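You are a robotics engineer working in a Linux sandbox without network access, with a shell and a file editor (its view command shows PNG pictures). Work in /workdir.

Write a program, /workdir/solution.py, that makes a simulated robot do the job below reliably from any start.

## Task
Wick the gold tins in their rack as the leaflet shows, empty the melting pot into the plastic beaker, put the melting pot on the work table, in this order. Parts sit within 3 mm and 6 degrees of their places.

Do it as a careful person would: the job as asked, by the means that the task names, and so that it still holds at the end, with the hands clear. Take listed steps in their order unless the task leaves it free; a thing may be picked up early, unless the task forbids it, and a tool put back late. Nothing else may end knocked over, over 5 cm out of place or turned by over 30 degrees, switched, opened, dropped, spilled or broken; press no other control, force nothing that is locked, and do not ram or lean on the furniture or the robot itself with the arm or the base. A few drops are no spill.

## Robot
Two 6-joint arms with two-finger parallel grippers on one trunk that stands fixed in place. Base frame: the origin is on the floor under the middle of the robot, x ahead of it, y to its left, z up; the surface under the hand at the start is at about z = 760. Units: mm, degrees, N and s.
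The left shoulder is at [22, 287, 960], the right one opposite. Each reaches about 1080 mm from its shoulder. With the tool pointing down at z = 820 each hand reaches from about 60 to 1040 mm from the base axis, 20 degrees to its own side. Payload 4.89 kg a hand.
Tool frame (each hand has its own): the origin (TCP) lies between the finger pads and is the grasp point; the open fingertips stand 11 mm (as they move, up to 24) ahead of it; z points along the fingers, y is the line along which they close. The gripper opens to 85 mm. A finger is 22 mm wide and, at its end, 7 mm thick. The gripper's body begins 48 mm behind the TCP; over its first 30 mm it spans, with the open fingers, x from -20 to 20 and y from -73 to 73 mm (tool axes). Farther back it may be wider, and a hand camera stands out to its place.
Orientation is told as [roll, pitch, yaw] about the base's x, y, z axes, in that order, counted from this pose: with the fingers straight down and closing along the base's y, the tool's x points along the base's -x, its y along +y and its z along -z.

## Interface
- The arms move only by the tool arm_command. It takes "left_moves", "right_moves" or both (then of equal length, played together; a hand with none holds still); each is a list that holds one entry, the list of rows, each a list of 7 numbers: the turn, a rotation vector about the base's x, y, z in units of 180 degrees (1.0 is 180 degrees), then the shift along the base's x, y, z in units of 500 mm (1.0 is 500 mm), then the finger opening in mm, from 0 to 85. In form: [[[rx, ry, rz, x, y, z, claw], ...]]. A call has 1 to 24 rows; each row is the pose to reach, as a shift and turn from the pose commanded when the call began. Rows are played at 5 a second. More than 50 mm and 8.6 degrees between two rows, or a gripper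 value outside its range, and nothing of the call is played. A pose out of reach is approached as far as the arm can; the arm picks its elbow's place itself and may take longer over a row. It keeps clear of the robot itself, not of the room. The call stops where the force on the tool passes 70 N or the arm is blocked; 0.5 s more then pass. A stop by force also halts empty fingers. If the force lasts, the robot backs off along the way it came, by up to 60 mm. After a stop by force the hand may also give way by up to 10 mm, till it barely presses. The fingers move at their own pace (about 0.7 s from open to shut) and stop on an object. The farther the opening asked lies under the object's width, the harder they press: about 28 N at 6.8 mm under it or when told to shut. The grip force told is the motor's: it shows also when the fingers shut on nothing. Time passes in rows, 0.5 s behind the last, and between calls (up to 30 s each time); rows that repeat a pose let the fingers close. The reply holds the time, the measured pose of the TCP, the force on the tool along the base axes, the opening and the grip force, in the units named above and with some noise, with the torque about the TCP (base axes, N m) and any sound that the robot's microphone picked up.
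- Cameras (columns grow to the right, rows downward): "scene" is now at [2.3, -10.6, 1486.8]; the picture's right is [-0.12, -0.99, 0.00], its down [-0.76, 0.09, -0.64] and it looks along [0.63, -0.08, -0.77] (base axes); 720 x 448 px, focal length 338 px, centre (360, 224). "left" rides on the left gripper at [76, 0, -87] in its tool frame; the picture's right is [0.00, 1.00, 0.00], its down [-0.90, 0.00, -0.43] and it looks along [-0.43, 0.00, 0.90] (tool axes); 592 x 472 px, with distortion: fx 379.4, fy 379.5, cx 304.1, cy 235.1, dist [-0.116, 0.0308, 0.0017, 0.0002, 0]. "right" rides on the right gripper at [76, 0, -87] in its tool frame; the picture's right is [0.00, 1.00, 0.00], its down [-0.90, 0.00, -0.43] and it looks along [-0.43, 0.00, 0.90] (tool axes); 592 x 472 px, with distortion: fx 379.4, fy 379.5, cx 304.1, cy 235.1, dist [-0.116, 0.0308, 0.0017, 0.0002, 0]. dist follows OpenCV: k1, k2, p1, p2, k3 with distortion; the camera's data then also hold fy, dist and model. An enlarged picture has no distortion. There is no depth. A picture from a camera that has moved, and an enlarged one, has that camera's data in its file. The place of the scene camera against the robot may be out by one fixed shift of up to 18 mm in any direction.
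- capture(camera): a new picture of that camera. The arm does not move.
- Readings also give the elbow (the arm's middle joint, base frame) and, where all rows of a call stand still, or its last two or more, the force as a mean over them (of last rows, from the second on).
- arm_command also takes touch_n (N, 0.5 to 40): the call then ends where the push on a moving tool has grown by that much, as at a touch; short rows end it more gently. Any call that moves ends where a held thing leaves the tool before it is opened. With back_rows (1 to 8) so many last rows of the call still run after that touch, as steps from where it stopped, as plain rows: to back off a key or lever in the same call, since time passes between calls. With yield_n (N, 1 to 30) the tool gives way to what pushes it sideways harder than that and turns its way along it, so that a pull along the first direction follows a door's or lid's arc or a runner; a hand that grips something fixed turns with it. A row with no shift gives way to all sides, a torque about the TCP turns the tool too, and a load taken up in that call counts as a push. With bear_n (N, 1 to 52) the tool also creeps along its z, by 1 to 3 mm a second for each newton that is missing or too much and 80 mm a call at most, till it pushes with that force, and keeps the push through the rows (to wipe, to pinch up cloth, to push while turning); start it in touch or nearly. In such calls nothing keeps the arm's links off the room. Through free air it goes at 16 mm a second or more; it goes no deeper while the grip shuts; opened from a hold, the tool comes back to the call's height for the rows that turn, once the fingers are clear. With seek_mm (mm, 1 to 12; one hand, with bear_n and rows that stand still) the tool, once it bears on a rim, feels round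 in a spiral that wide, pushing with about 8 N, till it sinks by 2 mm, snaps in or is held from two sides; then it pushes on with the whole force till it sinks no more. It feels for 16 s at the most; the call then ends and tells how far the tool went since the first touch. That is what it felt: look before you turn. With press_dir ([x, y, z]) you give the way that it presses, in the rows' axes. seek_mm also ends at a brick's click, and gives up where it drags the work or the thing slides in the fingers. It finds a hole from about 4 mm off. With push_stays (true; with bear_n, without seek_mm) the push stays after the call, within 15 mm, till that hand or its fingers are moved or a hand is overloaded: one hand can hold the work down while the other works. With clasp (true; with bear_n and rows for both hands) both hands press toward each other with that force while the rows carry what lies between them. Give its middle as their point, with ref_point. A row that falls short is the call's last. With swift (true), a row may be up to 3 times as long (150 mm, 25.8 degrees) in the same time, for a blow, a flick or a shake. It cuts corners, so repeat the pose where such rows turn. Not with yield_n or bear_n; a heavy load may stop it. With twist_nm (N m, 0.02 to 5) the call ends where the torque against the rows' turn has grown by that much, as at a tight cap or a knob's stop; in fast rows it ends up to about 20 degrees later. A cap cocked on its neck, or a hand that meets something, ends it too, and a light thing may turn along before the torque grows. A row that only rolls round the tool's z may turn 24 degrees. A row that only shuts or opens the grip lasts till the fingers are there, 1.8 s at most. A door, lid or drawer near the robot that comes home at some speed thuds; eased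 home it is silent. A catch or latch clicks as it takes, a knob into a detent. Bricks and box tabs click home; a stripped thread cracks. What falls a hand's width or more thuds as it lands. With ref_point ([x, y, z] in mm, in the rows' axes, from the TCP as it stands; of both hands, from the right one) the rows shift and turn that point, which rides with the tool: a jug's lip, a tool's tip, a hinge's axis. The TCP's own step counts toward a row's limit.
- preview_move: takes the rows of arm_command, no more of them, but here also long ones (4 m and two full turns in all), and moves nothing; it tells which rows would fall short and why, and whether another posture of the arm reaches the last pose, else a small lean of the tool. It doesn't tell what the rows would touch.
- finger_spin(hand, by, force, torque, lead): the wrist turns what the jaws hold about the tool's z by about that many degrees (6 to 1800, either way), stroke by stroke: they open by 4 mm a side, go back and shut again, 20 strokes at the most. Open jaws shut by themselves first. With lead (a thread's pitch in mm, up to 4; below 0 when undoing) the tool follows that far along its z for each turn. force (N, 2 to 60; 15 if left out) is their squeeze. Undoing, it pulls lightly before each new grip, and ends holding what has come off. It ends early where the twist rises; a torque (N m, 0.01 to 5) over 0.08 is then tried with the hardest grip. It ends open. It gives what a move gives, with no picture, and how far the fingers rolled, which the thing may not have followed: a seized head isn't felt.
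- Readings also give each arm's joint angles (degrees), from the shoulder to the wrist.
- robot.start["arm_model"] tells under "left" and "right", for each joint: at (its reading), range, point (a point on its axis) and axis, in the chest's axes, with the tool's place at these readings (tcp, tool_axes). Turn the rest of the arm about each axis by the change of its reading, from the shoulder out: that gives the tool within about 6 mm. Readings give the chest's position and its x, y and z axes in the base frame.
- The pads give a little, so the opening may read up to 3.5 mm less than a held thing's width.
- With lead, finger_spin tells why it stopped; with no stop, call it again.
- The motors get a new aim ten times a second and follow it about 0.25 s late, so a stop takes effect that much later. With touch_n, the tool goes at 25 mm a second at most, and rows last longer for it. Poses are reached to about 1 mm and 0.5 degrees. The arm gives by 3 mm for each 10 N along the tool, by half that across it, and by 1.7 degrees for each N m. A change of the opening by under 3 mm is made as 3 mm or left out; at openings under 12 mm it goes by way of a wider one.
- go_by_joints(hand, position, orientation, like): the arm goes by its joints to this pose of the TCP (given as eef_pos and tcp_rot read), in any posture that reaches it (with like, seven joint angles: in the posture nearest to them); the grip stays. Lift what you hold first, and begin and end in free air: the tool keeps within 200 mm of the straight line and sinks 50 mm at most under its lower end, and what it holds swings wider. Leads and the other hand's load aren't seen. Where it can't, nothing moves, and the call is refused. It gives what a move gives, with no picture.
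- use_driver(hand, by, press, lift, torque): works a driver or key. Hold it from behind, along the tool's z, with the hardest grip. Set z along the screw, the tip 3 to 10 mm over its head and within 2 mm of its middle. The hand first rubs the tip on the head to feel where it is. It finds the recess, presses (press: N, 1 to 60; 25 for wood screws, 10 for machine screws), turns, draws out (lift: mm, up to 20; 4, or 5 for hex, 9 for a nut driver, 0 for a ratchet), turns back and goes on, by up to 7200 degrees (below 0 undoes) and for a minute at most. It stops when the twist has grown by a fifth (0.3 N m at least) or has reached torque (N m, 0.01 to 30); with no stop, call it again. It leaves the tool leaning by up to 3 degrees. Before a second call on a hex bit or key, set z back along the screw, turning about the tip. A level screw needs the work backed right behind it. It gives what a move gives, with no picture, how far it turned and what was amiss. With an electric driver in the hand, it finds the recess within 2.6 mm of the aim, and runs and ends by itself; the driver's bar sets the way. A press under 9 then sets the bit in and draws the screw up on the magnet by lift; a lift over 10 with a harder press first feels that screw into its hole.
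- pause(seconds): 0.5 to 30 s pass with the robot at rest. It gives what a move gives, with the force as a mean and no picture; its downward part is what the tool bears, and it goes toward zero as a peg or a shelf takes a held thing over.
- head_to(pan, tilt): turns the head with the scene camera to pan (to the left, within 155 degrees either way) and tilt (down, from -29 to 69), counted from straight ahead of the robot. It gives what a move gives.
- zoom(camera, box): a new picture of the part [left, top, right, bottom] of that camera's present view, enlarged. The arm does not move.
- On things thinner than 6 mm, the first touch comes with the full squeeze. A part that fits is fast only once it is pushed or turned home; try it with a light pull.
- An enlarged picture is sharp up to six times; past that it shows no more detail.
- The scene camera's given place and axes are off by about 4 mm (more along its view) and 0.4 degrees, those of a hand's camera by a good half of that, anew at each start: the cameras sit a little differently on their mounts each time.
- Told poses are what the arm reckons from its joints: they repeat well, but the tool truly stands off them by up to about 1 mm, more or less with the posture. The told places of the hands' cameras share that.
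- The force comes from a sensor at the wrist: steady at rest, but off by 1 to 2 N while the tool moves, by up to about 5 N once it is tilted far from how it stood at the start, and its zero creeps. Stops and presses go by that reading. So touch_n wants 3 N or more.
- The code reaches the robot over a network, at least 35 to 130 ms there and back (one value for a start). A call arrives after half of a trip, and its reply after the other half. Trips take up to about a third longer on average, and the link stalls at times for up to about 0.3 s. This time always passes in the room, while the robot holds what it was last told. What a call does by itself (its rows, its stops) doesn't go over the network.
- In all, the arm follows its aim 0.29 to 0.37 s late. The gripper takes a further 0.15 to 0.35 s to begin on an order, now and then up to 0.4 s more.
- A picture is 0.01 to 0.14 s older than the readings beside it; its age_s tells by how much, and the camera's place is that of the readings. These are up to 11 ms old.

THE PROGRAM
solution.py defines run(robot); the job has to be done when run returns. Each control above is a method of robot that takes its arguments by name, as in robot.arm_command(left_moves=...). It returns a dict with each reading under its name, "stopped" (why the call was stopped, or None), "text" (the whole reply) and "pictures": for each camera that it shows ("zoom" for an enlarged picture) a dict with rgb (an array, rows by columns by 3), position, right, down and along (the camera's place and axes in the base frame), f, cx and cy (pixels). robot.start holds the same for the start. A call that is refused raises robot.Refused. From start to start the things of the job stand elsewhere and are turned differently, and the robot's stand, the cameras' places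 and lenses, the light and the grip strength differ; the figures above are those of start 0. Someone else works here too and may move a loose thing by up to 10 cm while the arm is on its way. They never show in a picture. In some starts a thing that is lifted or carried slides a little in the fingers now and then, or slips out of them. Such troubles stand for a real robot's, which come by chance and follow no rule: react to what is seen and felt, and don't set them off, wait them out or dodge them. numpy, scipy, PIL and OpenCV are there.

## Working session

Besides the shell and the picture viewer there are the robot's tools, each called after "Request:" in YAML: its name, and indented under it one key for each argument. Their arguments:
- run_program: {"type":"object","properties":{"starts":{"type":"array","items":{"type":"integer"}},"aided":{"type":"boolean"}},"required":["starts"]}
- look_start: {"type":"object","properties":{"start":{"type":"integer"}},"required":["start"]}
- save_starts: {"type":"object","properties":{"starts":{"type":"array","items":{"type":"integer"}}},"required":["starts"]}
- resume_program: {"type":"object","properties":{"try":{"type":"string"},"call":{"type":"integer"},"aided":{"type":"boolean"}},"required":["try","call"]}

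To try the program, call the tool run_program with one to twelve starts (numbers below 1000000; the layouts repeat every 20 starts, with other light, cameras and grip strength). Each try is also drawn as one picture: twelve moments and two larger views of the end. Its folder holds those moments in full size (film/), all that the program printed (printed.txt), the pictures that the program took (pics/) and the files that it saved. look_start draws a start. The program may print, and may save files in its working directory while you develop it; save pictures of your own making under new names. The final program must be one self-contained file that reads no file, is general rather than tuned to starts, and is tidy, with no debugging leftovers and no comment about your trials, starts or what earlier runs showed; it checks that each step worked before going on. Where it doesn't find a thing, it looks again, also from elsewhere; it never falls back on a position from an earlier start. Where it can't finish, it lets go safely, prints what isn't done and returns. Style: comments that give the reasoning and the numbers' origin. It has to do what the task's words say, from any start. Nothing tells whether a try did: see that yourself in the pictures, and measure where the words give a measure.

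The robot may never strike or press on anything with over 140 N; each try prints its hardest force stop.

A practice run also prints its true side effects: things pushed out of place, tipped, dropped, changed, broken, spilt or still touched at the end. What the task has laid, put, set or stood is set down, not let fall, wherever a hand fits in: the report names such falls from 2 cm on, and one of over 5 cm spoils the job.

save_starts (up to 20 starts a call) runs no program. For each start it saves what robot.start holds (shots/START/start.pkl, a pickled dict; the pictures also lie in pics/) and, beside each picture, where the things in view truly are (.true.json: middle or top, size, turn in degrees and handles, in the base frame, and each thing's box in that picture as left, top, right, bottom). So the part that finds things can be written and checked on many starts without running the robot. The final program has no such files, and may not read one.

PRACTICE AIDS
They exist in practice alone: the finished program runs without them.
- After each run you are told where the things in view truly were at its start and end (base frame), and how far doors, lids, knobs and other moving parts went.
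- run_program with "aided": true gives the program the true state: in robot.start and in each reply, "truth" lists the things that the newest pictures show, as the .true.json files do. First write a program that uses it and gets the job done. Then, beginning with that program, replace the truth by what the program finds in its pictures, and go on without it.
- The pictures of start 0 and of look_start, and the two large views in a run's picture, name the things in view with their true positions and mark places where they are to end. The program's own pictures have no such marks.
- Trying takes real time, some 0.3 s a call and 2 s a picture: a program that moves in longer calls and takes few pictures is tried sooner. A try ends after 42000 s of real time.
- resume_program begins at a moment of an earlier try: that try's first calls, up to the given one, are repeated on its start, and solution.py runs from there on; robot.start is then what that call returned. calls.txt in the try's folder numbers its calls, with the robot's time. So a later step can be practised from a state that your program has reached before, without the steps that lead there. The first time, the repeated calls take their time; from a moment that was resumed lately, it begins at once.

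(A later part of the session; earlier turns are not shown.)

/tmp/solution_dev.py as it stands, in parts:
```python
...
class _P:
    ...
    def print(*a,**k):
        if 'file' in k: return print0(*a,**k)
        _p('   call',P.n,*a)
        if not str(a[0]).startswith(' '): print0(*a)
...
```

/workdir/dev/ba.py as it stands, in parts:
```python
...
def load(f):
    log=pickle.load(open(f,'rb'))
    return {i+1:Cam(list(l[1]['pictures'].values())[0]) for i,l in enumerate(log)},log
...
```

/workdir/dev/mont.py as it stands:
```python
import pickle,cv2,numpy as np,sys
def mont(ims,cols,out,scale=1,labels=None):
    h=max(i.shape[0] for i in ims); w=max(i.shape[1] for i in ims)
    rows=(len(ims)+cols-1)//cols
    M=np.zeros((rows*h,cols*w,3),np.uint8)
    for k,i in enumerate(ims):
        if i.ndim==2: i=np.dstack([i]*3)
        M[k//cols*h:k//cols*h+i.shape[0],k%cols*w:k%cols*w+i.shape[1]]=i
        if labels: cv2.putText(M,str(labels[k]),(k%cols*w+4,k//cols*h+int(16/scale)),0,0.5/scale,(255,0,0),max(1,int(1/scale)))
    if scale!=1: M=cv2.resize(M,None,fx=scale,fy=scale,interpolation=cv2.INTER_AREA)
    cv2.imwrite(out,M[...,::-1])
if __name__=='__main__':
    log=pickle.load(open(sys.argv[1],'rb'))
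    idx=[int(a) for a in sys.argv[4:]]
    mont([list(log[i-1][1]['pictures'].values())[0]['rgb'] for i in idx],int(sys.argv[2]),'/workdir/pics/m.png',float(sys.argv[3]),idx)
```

View /workdir/pics/m.png

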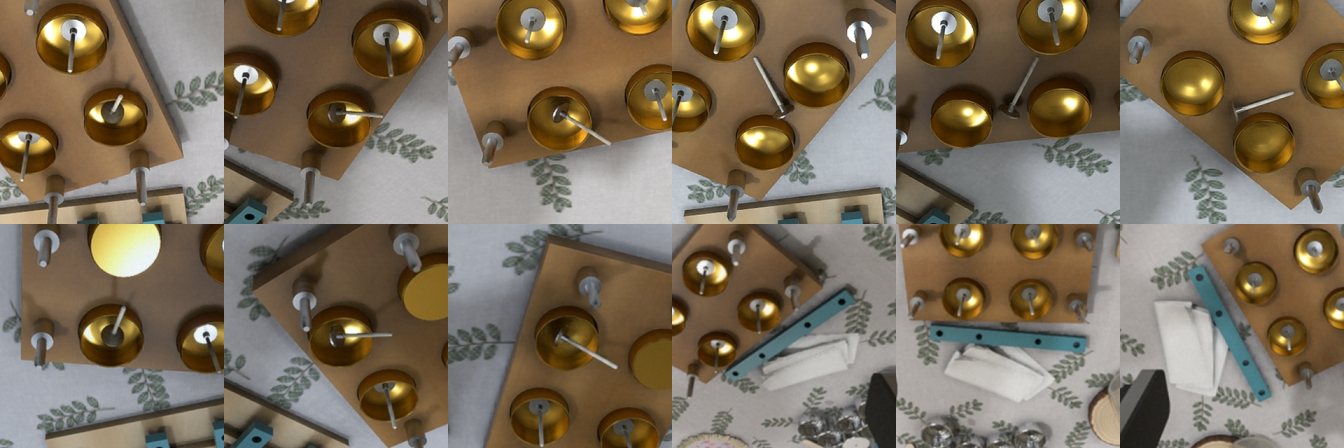

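```bash
cd /workdir/dev
grep -E " note tin| grip " ../runs/033_start231/dev.txt | cut -c1-220 | sed -E 's/ +/ /g' | head -12; sed -n '/^def tin_outline/,/^def spot_bars/p' ../src/c_things.py; grep -n "^def fallen_tins" -B32 -A32 ../src/c_things.py | cut -d- -f2- | cut -d: -f2-; python3 - <<'E'
from util import *
M=pickle.load(open('/workdir/runs/033_start236/moves.pkl','rb'))
for m in [m for m in M if m[1]=='right'][-12:]: print(m[0],m[3].round(),m[4].round(),m[5].round(),m[7].round())
E
```

```text
 call 19 note tin [492. 189. 764.] 3 [([537.6, 161.5, 772.5], 0, 0.88), ([534.9, 239.6, 772.3], 0, 0.86), ([428.0, 212.5, 772.9], 0, 0.82), ([453.8, 131.9, 773.3], 0, 0.77)]
 call 29 grip 37.2 8.6 [15. 0. 0.] None
 call 49 grip 36.8 6.0 [15. 0. 0.] None
 call 69 grip 37.6 11.5 [15. 0. 0.] None
 call 89 grip 37.6 9.6 [30. 0. 0.] None
 call 102 note tin [482. 173. 770.] 4 [([450.4, 156.1, 771.4], 0, 0.8)]
 call 108 grip 37.6 11.4 [60. 0. 0.] None
 call 152 note tin [513. 21. 770.] 4 [([513.3, 20.8, 780.7], 1, 0.65)]
 call 173 grip 2.4 28.2 [0. 0. 0.] None
 call 193 grip 2.4 27.8 [0. 0. 0.] None
 call 248 grip 2.4 28.1 [60. 0. 0.] None
 call 268 grip 2.4 27.9 [60. 0. 0.] None
def tin_outline(eye):
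    base = ring(0, 0, 1, TIN_RADIUS, 80)
    return np.vstack([TIN_RIM[facing(TIN_RIM, eye) | (eye[2] > TIN_HEIGHT)], base[facing(base, eye) | (eye[2] < 0)],
                      flanks(eye, (TIN_RADIUS, 2), (TIN_RADIUS, TIN_HEIGHT - 4), 5)])


def held_tin_outline(eye):
    """Only the near and far arcs: the jaws press the sides in, which would make the tin seem farther off."""
    rows = tin_outline(eye)
    return rows[np.abs(rows[:, :3] @ unit(np.cross(UP, eye))) < 11]


def held_tab_outline(eye):
    """In the air, what stands out of the tab's near side is its lower edge."""
    rows = ring(0, 0, 1.2, TAB_RADIUS - 0.1, 40)
    rows[facing(rows, eye), 2] = 0
    return rows


def wick_outline(eye, lowest=8.0):
    tip = ring(0, 0, WICK_HEIGHT, 0.8, 16)
    return np.vstack([TAB_OUTLINE, tip[~facing(tip, eye)], stroke((0, 0, lowest), (0, 0, WICK_HEIGHT - 1), 20, WICK_RADIUS)])


def threaded_wick_outline(eye):
    """Of the rod, only what stands out over the bar."""
    return wick_outline(eye, PIN_SHOULDER + BAR_HEIGHT - WICK_FLOOR)


# A part that has been dropped may lie in any way. These searches give poses to start a fit from.

def colour_space(views, middle, half, table, cell, colour):
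    """The share of the pictures that show a colour, for each point of a raster up to 66 mm over the table."""
    grid, levels = Grid(middle, half, cell), table + np.arange(1, 66, cell)
    shares = np.array([colour_map(views, grid, z, colour) for z in levels])
    return np.array([np.dstack([grid.xy, np.full(grid.xy.shape[:2], z)]) for z in levels]), shares


def pointing(middle, axis, height):
    """A round part of this height with its middle at a place, and its top along an axis."""
    axes = Rotation.align_vectors([axis], [UP])[0].as_matrix()
    return Thing(middle - axes[:, 2] * height / 2, axes)


def fallen_tins(views, middle, half, table):
    """Highlights eat into the gold, so the edges are tried up to 14 mm from each gold lump, at every tilt."""
    points, shares = colour_space(views, middle, half, table, 3.0, gold)
    fullness = ndimage.gaussian_filter(shares ** 3, 2.7, mode="constant")
    peaks = (fullness == ndimage.maximum_filter(fullness, 7)) & (fullness > 0.15)
    shifts = np.array(list(itertools.product(np.arange(-12, 13, 2), repeat=3))) - 2 * UP
    axes = [spin(way) @ turn([0, 1, 0], tilt) @ UP for tilt in (0, 10, 20, 32, 45, 60, 75, 90)
            for way in np.linspace(0, 360, int(30 * np.sin(np.radians(tilt))) + 1, endpoint=False)]
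    guesses = []
    for lump in points[peaks][np.argsort(-fullness[peaks])][:3]:
        poses = [slide_to_edges(lambda eye: tin_outline(eye)[::3], pointing(lump, axis, TIN_HEIGHT), views, shifts, 0.6, 0.02)
                 for axis in axes]
        guesses += sorted(poses, key=lambda tin: -tin.support)[:8]
    return guesses


def fallen_bars(views, middle, half, table):
    points, shares = colour_space(views, middle, half + 80, table, 2.0, teal)
    labels, count = ndimage.label(shares > 0.85)
    guesses = []
    for label in np.argsort(-np.bincount(labels.ravel())[1:])[:2] + 1:
        blob = points[labels == label]
        along = np.linalg.svd(blob - blob.mean(0), full_matrices=False)[2][0]
        axes = spin(heading(along)) @ turn([0, 1, 0], -np.degrees(np.arcsin(along[2])))
        reach = (blob - blob.mean(0)) @ along  # either end may be hidden
        guesses += [Thing(blob.mean(0) + shift * along + z * axes[:, 2], axes)
                    for shift in (reach.min() + 82, reach.max() - 82) for z in (-8, -4, 0)]
    return guesses


def cream_rods(view, scale):
    """Per pixel, from 0 to 1: how much it looks like part of a wick that lies in any direction. That is cream,
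    even along its length and, unlike the stems in the cloth's print, hardly darker than what is beside it."""
    light = np.log(cv2.GaussianBlur(view.rgb[..., 1].astype(np.float32), (0, 0), 0.8) + 6)
    image = np.dstack([light - np.percentile(light, 80), 4 * hues(view)])
    pixels = np.dstack(np.meshgrid(*[np.arange(n, dtype=np.float32) for n in view.size]))
    best = 0
    for way in range(0, 180, 6):
        along, across = (spin(way)[:2, :2].T * scale).astype(np.float32)
        steps = np.array([sample(image, pixels + mm * along) for mm in np.arange(-7.5, 7.6, 2.5, dtype=np.float32)])
        middle, uneven = steps.mean(0), np.linalg.norm(steps.std(0), axis=-1)
        left, right = (middle - sample(middle, pixels + mm * across) for mm in (-2.6, 2.6))
        ridge = np.sqrt(np.maximum((left * right).sum(-1), 0)) * (np.maximum(left, right)[..., 0] > -0.15)
        cream = cv2.inRange(middle, (-0.5, -0.06, 0.14), (1, 0.28, 0.62)) / 255
        best = np.maximum(best, cream * ridge / (ridge + 4 * uneven + 0.05))
    return (best * open_view(view)).astype(np.float32)


def fallen_wicks(views, middle, half, table):
    """A rod in one picture gives a plane; the rays to its ends in another picture meet that plane on the wick."""
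    maps, rods, found = [], [], []
    for view in views:
        scale = pixels_per_mm(view, np.r_[middle[:2], table + 20])
        maps.append(cream_rods(view, scale))
        labels, count = ndimage.label(maps[-1] > 0.42, np.ones((3, 3)))
        for label in np.argsort(-np.bincount(labels.ravel(), maps[-1].ravel() ** 3)[1:])[:12] + 1:
            pixels = np.argwhere(labels == label)[:, ::-1]
            along = np.linalg.svd(pixels - pixels.mean(0), full_matrices=False)[2][0]
            reach = (pixels - pixels.mean(0)) @ along
            if np.ptp(reach) > 6 * scale:
                rods.append((view, view.rays(pixels.mean(0) + np.outer([reach.min(), reach.max()], along))))
    for (first, rays), (second, other_rays) in itertools.permutations(rods, 2):
        normal = np.cross(*other_rays)
        ends = first.eye + rays * ((second.eye - first.eye) @ normal / (rays @ normal + 1e-12))[:, None]
        if (np.abs(ends - np.r_[middle[:2], table + 33]) < (half, half, 35)).all() and np.linalg.norm(ends[1] - ends[0]) < 40:
            found.append(pointing(ends.mean(0), unit(ends[1] - ends[0]), 0))
            line = found[-1].at(np.outer(np.arange(-10, 11), UP))
            likes = sorted(sample(rod, view.project(line)[None]).mean() for view, rod in zip(views, maps))
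            found[-1].support = likes[-2] + 0.3 * np.mean(likes)
    # The cream part begins 6 mm over the tab, at either end.
    return [pointing(rod.pos + shift * axis, axis, WICK_HEIGHT) for rod in distinct(found, 15)[:5] if rod.support > 0.4
            for axis in (rod.axes[:, 2], -rod.axes[:, 2]) for shift in (-11, -7, -3, 1, 5)]


def rim_edge(radius):
    """An edge of the pot's rim, which swells by 6 mm at the spouts on both sides."""
    circle = ring(0, 0, 0, 1, 120)[:, :3]
    points = circle * (radius + 6 * np.exp(-(circle[:, :1] / 0.2) ** 2))
    return np.c_[points, unit(np.roll(points, -1, 0) - np.roll(points, 1, 0)), np.zeros(len(points))]


# The beaker and the pot are told by the middle of their rims; the pot's x points away from its handle.
BEAKER_HEIGHT, BEAKER_RADIUS = 90.0, 35.0
POT_DEPTH, POT_RADIUS, POT_LIP, POT_FOOT, HOT_PLATE = 63.0, 69.0, 62.0, 42.0, 72.0
HANDLE_END, HANDLE_LEVEL = 192.0, -3.5
BEAKER_SHOWS = 0.42  # in an enlarged picture the true one agrees by about 0.7, other things by under 0.3
BEAKER_LEANS = [np.eye(3)] + [turn(spin(way)[:, 0], 12) for way in range(0, 360, 45)]  # on a coaster's edge
POT_RIM = np.vstack([rim_edge(POT_RADIUS), [row for row in rim_edge(59.5) if not -6 < row[0] < 32]])  # glare hides the rest
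HANDLE = np.vstack([stroke((-a, side * wide, HANDLE_LEVEL), (-b, side * narrow, HANDLE_LEVEL), 16, 1.5)
                    for side in (-1, 1) for a, b, wide, narrow in ((77, 145, 15.4, 11), (145, 178, 11, 11))])
POT_OUTLINE = np.vstack([POT_RIM, HANDLE])


def beaker_outline(eye):
    foot = ring(0, 0, 2 - BEAKER_HEIGHT, 33.3, 60)
    return np.vstack([ring(0, 0, 0, BEAKER_RADIUS, 90, 0.8), foot[facing(foot, eye)],
                      flanks(eye, (32.8, 6 - BEAKER_HEIGHT), (33.6, -12), 24)])


def spot_beaker(views, middle, half, table):
    """It may stand on the table, on a coaster 11 mm thick, or aslant on both. Its rim is faint, so many
    likely rims are tried with the whole outline."""
    grid, rims = Grid(middle, np.add(half, 40), 1.2), []
    for rim in table + BEAKER_HEIGHT + np.array([0, 5, 11]):
        scores = outline_scores(views, grid, ring(0, 0, 0, BEAKER_RADIUS, 180), rim, faint=0.006)
        rims += best_places(grid, scores, [0], rim, 12, 25)
    shifts = np.array(list(itertools.product((-3, -1.5, 0, 1.5, 3), repeat=3)))
    return distinct([slide_to_edges(beaker_outline, Thing(rim.pos, axes), views, shifts, 0.3, 0.004)
                     for rim in rims for axes in BEAKER_LEANS], 30)


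def beaker_shows(beaker, view):
    return float(agreement(beaker_outline, beaker, view, np.zeros((1, 3)), 0.3, 0.004)[0])


def fit_beaker(guess, views):
    """Its support is how well it shows in the worst of the pictures."""
    fits = [fit(beaker_outline, Thing(guess.pos, axes), views, (4, 4, 4, 6, 6, 0), (5, 2.5, 1.2), 0.015)
            for axes in BEAKER_LEANS]
    for beaker in fits:
        beaker.support = min(beaker_shows(beaker, view) for view in views)
    return max(fits, key=lambda beaker: beaker.support)


def spot_pot(views, middle, half, rim):
    grid, yaws = Grid(middle, np.add(half, 70), 2.0), np.arange(-90, 91, 1.5)
    bowls = best_places(grid, outline_scores(views, grid, POT_RIM, rim, (0, 90)), (0, 0), rim, 50, 3)
    found = []
    for bowl in bowls:
        near = Grid(bowl.pos, HANDLE_END + 10, 1.5)
        scores = outline_scores(views, near, POT_OUTLINE, rim, yaws)
        found += best_places(near, np.where(apart(near.xy, bowl.pos) < 8, scores, -1), yaws, rim, 50, 1)
    return distinct(found, 50)


def fit_pot(guess, views, leeway):
    """Slides the outline about first, or one edge of the rim could be taken for the other, 9 mm off."""
    shifts = np.array(list(itertools.product(np.arange(-15, 16, 1.5), np.arange(-15, 16, 1.5), [0])))
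    return fit(POT_OUTLINE, slide_to_edges(POT_OUTLINE, guess, views, shifts, 0.8, 0.03), views, leeway, (3, 2, 1.2))


def find_leaflet(views, table):
    """The leaflet's easel, from the points of its print, which lie on a plane that leans back by 30 degrees.

    It is told by the left end of its front foot, with x to its back.
    """
    points = crossings(views) - table * UP
    points = points[(points[:, 2] > 30) & (points[:, 2] < 275)]
    best = np.zeros((0, 3)), 0
    for yaw in np.arange(-45, 45, 0.5):
        feet = points @ spin(yaw) - np.outer(points[:, 2], [np.tan(np.radians(30)), 0, 0])
        alike = np.abs(feet[:, :1] - feet[:, 0]) < 2.5
        if len(feet) and alike.sum(1).max() > len(best[0]):
            best = feet[alike[alike.sum(1).argmax()]], yaw
    feet, yaw = best
    if len(feet) < 60:
        return None
    # The print ends 15 mm inside the edge; the last few points may be strays.
    return Thing(spin(yaw) @ [np.median(feet[:, 0]), np.sort(feet[:, 1])[-4] + 18, table], spin(yaw))


def bare_cloth(views, grid, table):
    """For each place of the raster, how far it is to the nearest thing that isn't cloth.

    The cloth is smooth and white but for its green sprigs, so a warm colour or a sharp edge away from
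    any green is something else. Most views have to agree, as the arm's shadow has edges too.
    """
    def disc(mm):
        return cv2.getStructuringElement(cv2.MORPH_ELLIPSE, (int(mm / grid.cell) | 1,) * 2)

    foreign = seen = sprigs = 0
    for view in views:
        pixels = grid.pixels(view, table)
        image = sample(tones(view, 0.5 * grid.cell * pixels_per_mm(view, np.r_[grid.middle, table])), pixels)
        visible = cv2.erode(sample(open_view(view), pixels), disc(16)) > 0.99
        red, green, blue = cv2.split(cv2.morphologyEx(image, cv2.MORPH_CLOSE, disc(24)) - image)  # darker than around
        leaf = ((green > 0.15) & (red > green + 0.015) & (blue > green + 0.04)).astype(np.uint8)
        leaf = cv2.morphologyEx(leaf, cv2.MORPH_OPEN, np.ones((2, 2), np.uint8))
        edge = (np.hypot(*np.gradient(image.mean(-1), grid.cell)) > 0.012) & (cv2.dilate(leaf, disc(30)) == 0)
        warmth = cv2.blur(sample(hues(view), pixels)[..., 0], (3, 3))
        odd = edge | (warmth > 0.1) & (green < 0.15) | (warmth < -0.3)
        foreign, seen, sprigs = foreign + (odd & visible), seen + visible, sprigs + leaf * visible
    taken = cv2.blur(((foreign > 0.6 * seen) | (seen == 0)).astype(np.float32), (5, 5)) > 0.3
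    labels = ndimage.label(taken)[0]
    taken &= np.bincount(labels.ravel())[labels] * grid.cell ** 2 > 80  # smaller specks are the sprigs' stems
    room = cv2.distanceTransform(np.pad(~taken, 1).astype(np.uint8), cv2.DIST_L2, 5)[1:-1, 1:-1] * grid.cell
    return room * cv2.dilate((sprigs > 0).astype(np.uint8), disc(110))  # white without sprigs may be paper


def distinct(things, gap):
    """The best first, without those that lie within gap mm of a better one."""
    kept = []
    for thing in sorted(things, key=lambda thing: -thing.support):
        if all(apart(thing.pos, other.pos) > gap for other in kept):
            kept.append(thing)
    return kept

    """In the air, what stands out of the tab's near side is its lower edge."""
    rows = ring(0, 0, 1.2, TAB_RADIUS - 0.1, 40)
    rows[facing(rows, eye), 2] = 0
    return rows



    tip = ring(0, 0, WICK_HEIGHT, 0.8, 16)
    return np.vstack([TAB_OUTLINE, tip[~facing(tip, eye)], stroke((0, 0, lowest), (0, 0, WICK_HEIGHT - 1), 20, WICK_RADIUS)])



    """Of the rod, only what stands out over the bar."""
    return wick_outline(eye, PIN_SHOULDER + BAR_HEIGHT - WICK_FLOOR)


# A part that has been dropped may lie in any way. These searches give poses to start a fit from.


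    """The share of the pictures that show a colour, for each point of a raster up to 66 mm over the table."""
    grid, levels = Grid(middle, half, cell), table + np.arange(1, 66, cell)
    shares = np.array([colour_map(views, grid, z, colour) for z in levels])
2], z)]) for z in levels]), shares



    """A round part of this height with its middle at a place, and its top along an axis."""
    axes = Rotation.align_vectors([axis], [UP])[0].as_matrix()
, 2] * height / 2, axes)


def fallen_tins(views, middle, half, table):
    """Highlights eat into the gold, so the edges are tried up to 14 mm from each gold lump, at every tilt."""
    points, shares = colour_space(views, middle, half, table, 3.0, gold)
    fullness = ndimage.gaussian_filter(shares ** 3, 2.7, mode="constant")
    peaks = (fullness == ndimage.maximum_filter(fullness, 7)) & (fullness > 0.15)
    shifts = np.array(list(itertools.product(np.arange(-12, 13, 2), repeat=3))) - 2 * UP
    axes = [spin(way) @ turn([0, 1, 0], tilt) @ UP for tilt in (0, 10, 20, 32, 45, 60, 75, 90)
            for way in np.linspace(0, 360, int(30 * np.sin(np.radians(tilt))) + 1, endpoint=False)]
    guesses = []
3]:
 tin_outline(eye)[::3], pointing(lump, axis, TIN_HEIGHT), views, shifts, 0.6, 0.02)
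                 for axis in axes]
 -tin.support)[:8]
    return guesses



    points, shares = colour_space(views, middle, half + 80, table, 2.0, teal)
    labels, count = ndimage.label(shares > 0.85)
    guesses = []
])[:2] + 1:
        blob = points[labels == label]
        along = np.linalg.svd(blob - blob.mean(0), full_matrices=False)[2][0]
        axes = spin(heading(along)) @ turn([0, 1, 0], -np.degrees(np.arcsin(along[2])))
        reach = (blob - blob.mean(0)) @ along  # either end may be hidden
, 2], axes)
                    for shift in (reach.min() + 82, reach.max() - 82) for z in (-8, -4, 0)]
    return guesses



 how much it looks like part of a wick that lies in any direction. That is cream,
    even along its length and, unlike the stems in the cloth's print, hardly darker than what is beside it."""
fetch [441.   4. 814.] [181. -12.   0.] [441.   4. 815.] [  32.   28.    0.  104.  122.   84. -150.]
fetch [435.   4. 785.] [181. -12.   0.] [434.   5. 786.] [  32.   31.    0.  106.  126.   84. -150.]
fetch [434.   5. 787.] [181. -12.   0.] [434.   5. 787.] [  32.   31.    0.  106.  126.   84. -150.]
fetch [434.   5. 787.] [181. -12.   0.] [434.   5. 787.] [  32.   31.    0.  106.  126.   84. -150.]
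fetch [435.   4. 855.] [181. -12.   0.] [434.   4. 854.] [  32.   24.    0.  103.  117.   84. -150.]
travel [435.   4. 855.] [180.  60.   0.] [435.   4. 855.] [  52.   40.    0.  126.  214.  132. -148.]
travel [464. 321. 858.] [180.  60.   0.] [458. 257. 857.] [  63.   54.    0.   83.  176.  141. -135.]
travel [464. 321. 858.] [180.  60.   0.] [458. 257. 857.] [  63.   54.    0.   83.  176.  141. -135.]
give_up [458. 257. 781.] [180.  60.   0.] [458. 257. 857.] [  63.   54.    0.   83.  176.  141. -135.]
let_go [458. 257. 857.] [180.  60.   0.] [458. 257. 857.] [  63.   54.    0.   83.  176.  141. -135.]
let_go [458. 257. 927.] [180.  60.   0.] [458. 256. 928.] [  63.   48.    0.   83.  169.  141. -135.]
travel [ 480. -440. 1180.] [0. 0. 0.] [ 480. -440. 1180.] [-21. -12.   0.  96.  83.  90. -21.]
```

```bash
cd /workdir; ls; wc -l src/*
```

```text
build.sh
dev
dev.txt
pics
runs
shots
solution.py
src
start0
tab.py
   287 src/a_base.py
   333 src/b_vision.py
   382 src/c_things.py
    84 src/d_room.py
   324 src/e_job.py
   324 src/f_wicking.py
   363 src/g_pouring.py
  2097 total
```

```bash
cd /workdir; cat src/f_wicking.py
```

```text
# ---------------------------------------------------------------- wicking the tins

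HOVER = 70.0  # the hand camera's axis meets the tool's this far ahead of the TCP
LEANS = (-42.0, 60.0)  # beyond these the camera or the gripper's base would meet the table
YAWS = np.arange(-195, 196, 15)


def upright_lean(axis):
    """The tool's lean that sets a part upright whose axis is this in the tool's frame."""
    return np.degrees(np.arctan2(axis[0], -axis[2]))


class Placer:
    """One arm bringing the parts of one kind to their seats."""

    def __init__(self, bench, arm, kind):
        self.bench, self.arm, self.kind = bench, arm, kind
        self.held = None  # the part in the hand, in the tool's frame
        self.blocked = []  # the tool's axes in grasps that met something

    def free_seats(self):
        return [seat for seat in self.kind.seats if seat not in self.bench.placed[self.kind]]

    def fill(self):
        for attempt in range(len(self.kind.seats) + 12):
            if not self.free_seats():
                return
            self.place_one()
        raise Trouble(f"not all {self.kind.name}s could be put in place")

    def place_one(self):
        bench, kind = self.bench, self.kind
        if not bench.loose[kind]:
            bench.find(self.arm, kind, bench.store[kind])
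        # First what lies near the rack or on top of something.
        thing = min(bench.loose[kind], key=lambda thing: apart(thing.pos, bench.rack.pos) - 5 * kind.middle(thing)[2])
        # The far seats first, so that nothing is carried over a placed part; but a part on the rack stays near.
        seats = sorted(self.free_seats(), key=lambda seat: apart(bench.rack.at(seat), thing.pos))
        self.bring(thing, seats[0 if bench.on_rack(thing.pos) else -1])

    def bring(self, thing, seat=None):
        """Takes a part to a seat, or aside if there is none or the part won't go there as it is held.
        Whatever happens to the part, it ends up booked as placed or as loose."""
        bench, arm, kind = self.bench, self.arm, self.kind
        try:
            self.fetch(thing)
            if seat is not None and self.put(seat):
                return self.inspect(seat)
            self.set_aside()
        except Lost as lost:
            print("  lost", lost, arm.pos)
            self.held = None
        bench.find(arm, kind, arm.pos + HOVER * arm.axes[:, 2])

    # ------------------------------------------------------------ taking a part

    def grasp_pose(self, thing, angles):
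        """Where the fingers are askew to the part, it is their tips' corners that have to keep the measures."""
        kind, axes, axis = self.kind, tool_axes(*angles), thing.axes[:, 2]
        corner = 11 * axes[:, 0]
        if thing.tilt < 45:
            tips = thing.at((kind.grip_height + abs(corner @ axis)) * UP)
        else:
            over = unit(UP - axis * axis[2])
            tips = thing.at((kind.side_grip[0] + abs(corner @ axis)) * UP) + (abs(corner @ over) - kind.side_grip[1]) * over
        return tips - fingertip(kind.shut) * axes[:, 2]

    def plan_grasp(self, thing):
        """The yaw and lean that have room and, as far as they can, the fingers in line with the part."""
        arm, kind, axis = self.arm, self.kind, thing.axes[:, 2]
        yaws = YAWS + wrap(heading(axis), 15) * (thing.tilt > 4) if kind.is_round else thing.yaw + np.arange(-360, 361, 180)
        choices = []
        for yaw, lean in itertools.product(yaws, range(-36, 49, 6)):
            axes = tool_axes(yaw, lean)
            later_lean, sideways = upright_lean(axis @ axes), abs(np.degrees(np.arcsin(axis @ axes[:, 1])))
            if sideways < (22 if thing.tilt < 45 else 10):  # the pads can turn a part that much
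                cost = 0.15 * abs(later_lean) + 0.05 * abs(lean) + 0.2 * sideways + 0.01 * abs(yaw - arm.angles[0])
                cost += abs(later_lean - np.clip(later_lean, *LEANS)) + 4 * (abs(later_lean) > kind.most_lean)
                cost += 6 * sum(np.abs(axes - failed).max() < 0.3 for failed in self.blocked)
                choices.append((cost, (yaw, lean, 0)))
        obstacles, best, best_angles = self.bench.obstacles(thing), -np.inf, None
        for cost, angles in sorted(choices):
            if 10 - cost > best:  # 10 mm of room is enough
                pos = self.grasp_pose(thing, angles)
                gap = min(clearance(arm, pos + shift, angles, kind.wide, obstacles)
                          for shift in (0, -HOVER * tool_axes(*angles)[:, 2], HOVER * UP))
                if gap > 0.5 and np.sqrt(10 * min(gap, 10)) - cost > best:
                    best, best_angles = np.sqrt(10 * min(gap, 10)) - cost, angles
        if best_angles is None:
            raise Trouble(f"there is no room to grip a {kind.name}")
        return best_angles

    def fetch(self, thing):
        bench, arm, kind = self.bench, self.arm, self.kind
        angles = self.plan_grasp(thing)
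        arm.claw = kind.wide
        bench.travel(arm, self.grasp_pose(thing, angles) - HOVER * tool_axes(*angles)[:, 2], angles)
        bench.loose[kind].remove(thing)
        # One picture tells the depth less well than the several that found the part.
        seen = fit(kind.outline, thing, [arm.look(kind.corners(thing), 10)], (3, 3, 0, 0, 0, 0 if kind.is_round else 3))
        if seen.support < 0.45:
            raise Lost(f"a {kind.name} has been moved")
        if not kind.is_round:
            angles = (angles[0] + wrap(seen.yaw - thing.yaw, 180), angles[1], 0)
        pos, ahead = self.grasp_pose(seen, angles), tool_axes(*angles)[:, 2]
        touched = arm.move(pos - 30 * ahead, angles, step=10.0, touch_n=8.0) or arm.move(pos, step=4.0, touch_n=4.0)
        if touched and np.linalg.norm(arm.pos - pos) > 2.5:
            self.blocked.append(tool_axes(*angles))
            arm.move(pos - HOVER * ahead, step=10.0)
            raise Lost(f"the fingers met something on their way to a {kind.name}")
        if touched:  # on the table, beside a part that lies flat
            arm.move(arm.pos + UP)
        arm.grip(kind.shut)
        self.held = seen.seen_from(arm.pos, arm.axes)
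        # The pads have centred the part and turned it into their plane.
        self.held.pos[1] = 0
        self.held.axes = Rotation.align_vectors([self.held.axes[:, 2] * [1, 0, 1]], [self.held.axes[:, 2]])[0].as_matrix() @ self.held.axes
        arm.move(pos + HOVER * UP, step=20.0)
        print("  grip", arm.opening, arm.squeeze, np.round(angles), touched)
        self.check_grip()

    def check_grip(self):
        if self.arm.opening < self.kind.shut + 1:
            raise Lost(f"there is no {self.kind.name} between the fingers")

    def measure_held(self):
        """Measures the part in the hand anew, as it may have slid. False if the picture doesn't show it well."""
        arm, kind = self.arm, self.kind
        self.check_grip()
        view = arm.look(kind.corners(self.held.carried_by(arm.pos, arm.axes)), 14).in_hand()
        # A wick shows little but its tab, which tells neither depth nor tilt.
        leeway = {TIN: (3, 1, 3, 1, 5, 0), WICK: (3, 1, 0, 0, 0, 0), BAR: (3, 1, 3, 1, 5, 2)}[kind]
        outline = {TIN: held_tin_outline, WICK: held_tab_outline, BAR: BAR_OUTLINE}[kind]
        best = fit(outline, self.held, [view], leeway)
        if best.support < 0.7:
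            slips = [(0, 0)] if kind is WICK else itertools.product((0, 6), (-15, 0, 15))
            fits = [fit(outline, Thing(self.held.pos + [along, 0, down], turn([0, 1, 0], pitch) @ self.held.axes), [view], leeway)
                    for (down, pitch), along in itertools.product(slips, (-9, -6, -3, 0, 3, 6, 9))]
            best = max([best] + fits, key=lambda thing: thing.support + 0.15 * (thing is best))
        if best.support > 0.45:
            self.held = best
        return best.support > 0.45

    # ------------------------------------------------------------ seating it

    def pose_for(self, target, lift, yaw):
        """The tool's pose, near this yaw, that has the held part this high over a target and upright, as far as
        the tool can lean."""
        axes = spin(yaw - tool_angles(self.held.axes.T, 0)[0]) @ self.held.axes.T
        if not self.kind.is_round:
            axes = spin(wrap(target.yaw - heading(axes @ self.held.axes[:, 0]), 180)) @ axes
        angles = tool_angles(axes, yaw)
        angles[1] = np.clip(angles[1], *LEANS)
        return target.pos + lift * UP - tool_axes(*angles) @ self.held.pos, angles

    def plan_put(self, target):
        """How good the best yaw for a target is, and that yaw: with room, near the present one, and with a
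        leaning hand rather towards the robot, away from the clutter at the table's back."""
        arm, obstacles, plans = self.arm, self.bench.obstacles(), []
        for yaw in YAWS:
            poses = [self.pose_for(target, lift, yaw) for lift in (0, HOVER)]
            gap, angles = min(clearance(arm, *pose, self.kind.wide, obstacles) for pose in poses), poses[0][1]
            plans.append((min(gap, 10) - 0.01 * abs(angles[0] - arm.angles[0]) + 8 * min(tool_axes(*angles)[0, 2], 0), angles[0]))
        return max(plans)

    def carry(self, target, lift, yaw):
        corners = self.kind.corners(self.held)
        self.bench.travel(self.arm, *self.pose_for(target, lift, yaw), (corners.min(0), corners.max(0)))

    def foot(self):
        return self.arm.pos + self.arm.axes @ self.held.pos

    def held_askew(self):
        return abs(upright_lean(self.held.axes[:, 2])) > self.kind.most_lean

    def let_go(self):
        self.arm.grip(self.kind.wide - 6 * (self.kind is not WICK))
        self.held = None
        self.arm.move(self.arm.pos + HOVER * UP, step=20.0)

    def put(self, seat):
        """Lowers the held part onto a seat and lets go. False if it can't be seated as it is held."""
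        bench, arm, kind = self.bench, self.arm, self.kind
        # A tin has 0.8 mm of play in its pocket. Felt out, the middle of that play lies this far from where the
        # camera puts it, in the tool's frame.
        allowance, caught = np.array([-0.4, 0.1, 0]) * (kind is TIN), False
        over_pins = PIN_TOP + 14 - seat[2]
        for attempt in range(6):
            if self.held_askew():
                break
            target = Thing(bench.rack.at(seat), bench.rack.axes)
            yaw = self.plan_put(target)[1]
            self.carry(target, over_pins, yaw)
            if not bench.measure_rack(arm, kind.corners(self.held)):
                self.carry(target, over_pins + 150, yaw)  # for a wider view
                bench.measure_rack(arm, kind.corners(self.held))
                continue
            axis = self.held.axes[:, 2]
            if not self.measure_held():
                break
            if caught:
                # The edge that caught was pushed up, so the tin's top now leans to where there is room. Between
                # the pads it can hardly lean; with no lean to see, the other side in that line is tried.
                tipped = np.degrees(self.held.axes[:, 2] - axis) * [1, 2, 0]
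                print("  tipped", tipped.round(1))
                allowance += 0.55 * unit(tipped) if np.linalg.norm(tipped) > 0.8 else [0, -np.copysign(0.6 + abs(allowance[1]), allowance[1]), 0]
                caught = False
            target = Thing(bench.rack.at(seat) + arm.axes @ allowance * [1, 1, 0], bench.rack.axes)
            if self.held_askew() or apart(self.foot(), target.pos) > 12:
                continue
            high = self.lower(target, yaw)
            if high is None:
                self.let_go()
                return True
            caught = kind is TIN and high > 0
            arm.move(arm.pos + (target.pos[2] + over_pins - self.foot()[2]) * UP, step=10.0)
        return False

    def lower(self, target, yaw):
        """Lowers the part until it touches. None if it then is on its seat, else how high over that it is."""
        arm, kind = self.arm, self.kind
        # From this height over its seat on, the part has to be in line.
        entry = {TIN: RACK_TOP - POCKET_FLOOR, WICK: 6.0, BAR: PIN_TOP - PIN_SHOULDER}[kind]
        # The wick's depth in the hand is the least sure, and only the tin's floor can stop it.
        doubt = 8.0 if kind is WICK else 3.0
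        touched = (arm.move(*self.pose_for(target, entry + 12, yaw), step=5.0, touch_n=4.0)
                   or arm.sink(self.held.pos, target.pos, entry + np.array([9, 6, 4, 2]), 1.0 if kind.is_round else 0.0)
                   or arm.move(arm.aim_pos - (self.foot()[2] - target.pos[2] + doubt + 1) * UP, step=1.5, touch_n=3.0))
        high = self.foot()[2] - target.pos[2]
        print("  put", kind.name, "tool", ((self.foot() - target.pos) * [1, 1, 0] @ arm.axes).round(2)[:2], "high", high.round(1), arm.force, arm.opening, arm.squeeze, arm.angles.round(1), bool(touched))
        if kind is WICK and high < doubt:
            # The touch has told how far along the camera's line of sight the tab is.
            sight = self.held.pos - MOUNT
            self.held.pos -= sight * high / (arm.axes @ sight)[2]
        return None if touched and abs(high) < (1.5 if kind is WICK else doubt) else high

    def set_aside(self):
        """Stands the held part on a free flat place, where it can be taken anew."""
        bench, arm = self.bench, self.arm
        waiting = [kind.middle(thing) for kind in bench.loose for thing in bench.loose[kind]]
        plans = [(*self.plan_put(home), home) for home in bench.homes[self.kind]
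                 if all(apart(home.pos, place) > 42 for place in waiting)]
        if not plans or max(plan[0] for plan in plans) < -5:
            raise Trouble(f"there is no place to set a {self.kind.name} aside")
        _, yaw, home = max(plans, key=lambda plan: plan[0])
        self.carry(home, HOVER, yaw)
        touched = (arm.move(*self.pose_for(home, 15, yaw), step=5.0, touch_n=4.0)
                   or arm.move(*self.pose_for(home, -18, yaw), step=1.5, touch_n=3.0))
        print("  aside", home.pos.round(), arm.angles.round(), (self.foot() - home.pos).round(1), touched)
        self.let_go()

    def give_up(self):
        """Sets the held part aside or, failing that, straight down on whatever is under it."""
        with contextlib.suppress(Trouble):
            return self.set_aside()
        self.arm.move(self.arm.aim_pos - (self.foot()[2] - TABLE + 5) * UP, step=3.0, touch_n=3.0)
        self.let_go()

    # ------------------------------------------------------------ checking

    def look_at_seat(self, seat, yaw, slant, outline, leeway):
        """Fits a part at its seat to one picture, in which the rack is measured too. None if there is no such view."""
        bench, arm = self.bench, self.arm
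        with contextlib.suppress(NoWay):
            bench.travel(arm, *arm.camera_at(bench.rack.at(seat), 220, yaw, slant))
            bench.measure_rack(arm)
            guess = Thing(bench.rack.at(seat), bench.rack.axes)
            return fit(outline, guess, [arm.look(self.kind.corners(guess), 10)], leeway)
        return None

    def inspect(self, seat):
        """Books the part that has just been put down. One picture tells depth poorly, so in doubt a search decides."""
        bench, arm, kind = self.bench, self.arm, self.kind
        outline, leeway = {TIN: (TIN_RIM, (3, 3, 0, 4, 4, 0)), WICK: (wick_outline, (4, 4, 0, 0, 0, 0)),
                           BAR: (BAR_OUTLINE, (3, 3, 3, 0, 3, 2))}[kind]
        seen = self.look_at_seat(seat, arm.angles[0], 23, outline, leeway)
        if seen is None or seen.support < 0.6 or not bench.book(kind, seat, seen):
            print("  doubt", kind.name)
            bench.find(arm, kind, bench.rack.at(seat))
            for thing in bench.loose[kind]:
                if bench.book(kind, seat, thing):
                    bench.loose[kind].remove(thing)
                    break

    def wick_stands(self, seat):
        """Whether a placed wick still stands in its tin's middle, and through its hole if the bar is on."""
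        rack = self.bench.rack
        threaded = any(bar[1] == seat[1] for bar in self.bench.placed[BAR])
        # Across the bar, which then doesn't hide the tab. Pins, tins and glare can spoil a view, but hardly all.
        yaws = sorted((wrap(rack.yaw + side + skew) for side in (-90, 90) for skew in (0, -30, 30)), key=abs)
        for yaw in yaws:
            seen = self.look_at_seat(seat, yaw, 30, threaded_wick_outline if threaded else wick_outline, (3, 3, 0, 0, 0, 0))
            print("  stands", threaded, round(yaw), seen and (round(seen.support, 2), apart(seen.pos, self.bench.rack.at(seat)).round(2)))
            if seen is not None and seen.support > 0.58 and apart(seen.pos, self.bench.rack.at(seat)) < (2.8 if threaded else 2.0):
                return True
        return False


def seat_tins(bench, tins):
    bench.survey_left()
    tins.fill()
    bench.park(bench.left)


def thread_wicks(bench, wicks, bars):
    """Wicks, then bars. A light wick gives way unfelt, so all are looked at before and after each bar; where one
    is amiss, its bar comes off again."""
    bench.survey_right()
    for attempt in range(10):
        for bar in list(bench.loose[BAR]):
            if bar in bench.loose[BAR] and bench.on_rack(bar.at([[x, 0, 0] for x in BAR_HOLES])):
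                bars.bring(bar)
        wicks.fill()
        for seat in WICK.seats:
            if not wicks.wick_stands(seat):
                del bench.placed[WICK][seat]
                bar = bench.placed[BAR].pop((0, seat[1], PIN_SHOULDER), None)
                if bar is not None:
                    bench.loose[BAR].append(bar.carried_by(bench.rack.pos, bench.rack.axes))
        if not wicks.free_seats():
            if not bars.free_seats():
                return bench.park(bench.right)
            bars.place_one()
    raise Trouble("the bars don't sit with a wick through each hole")
```

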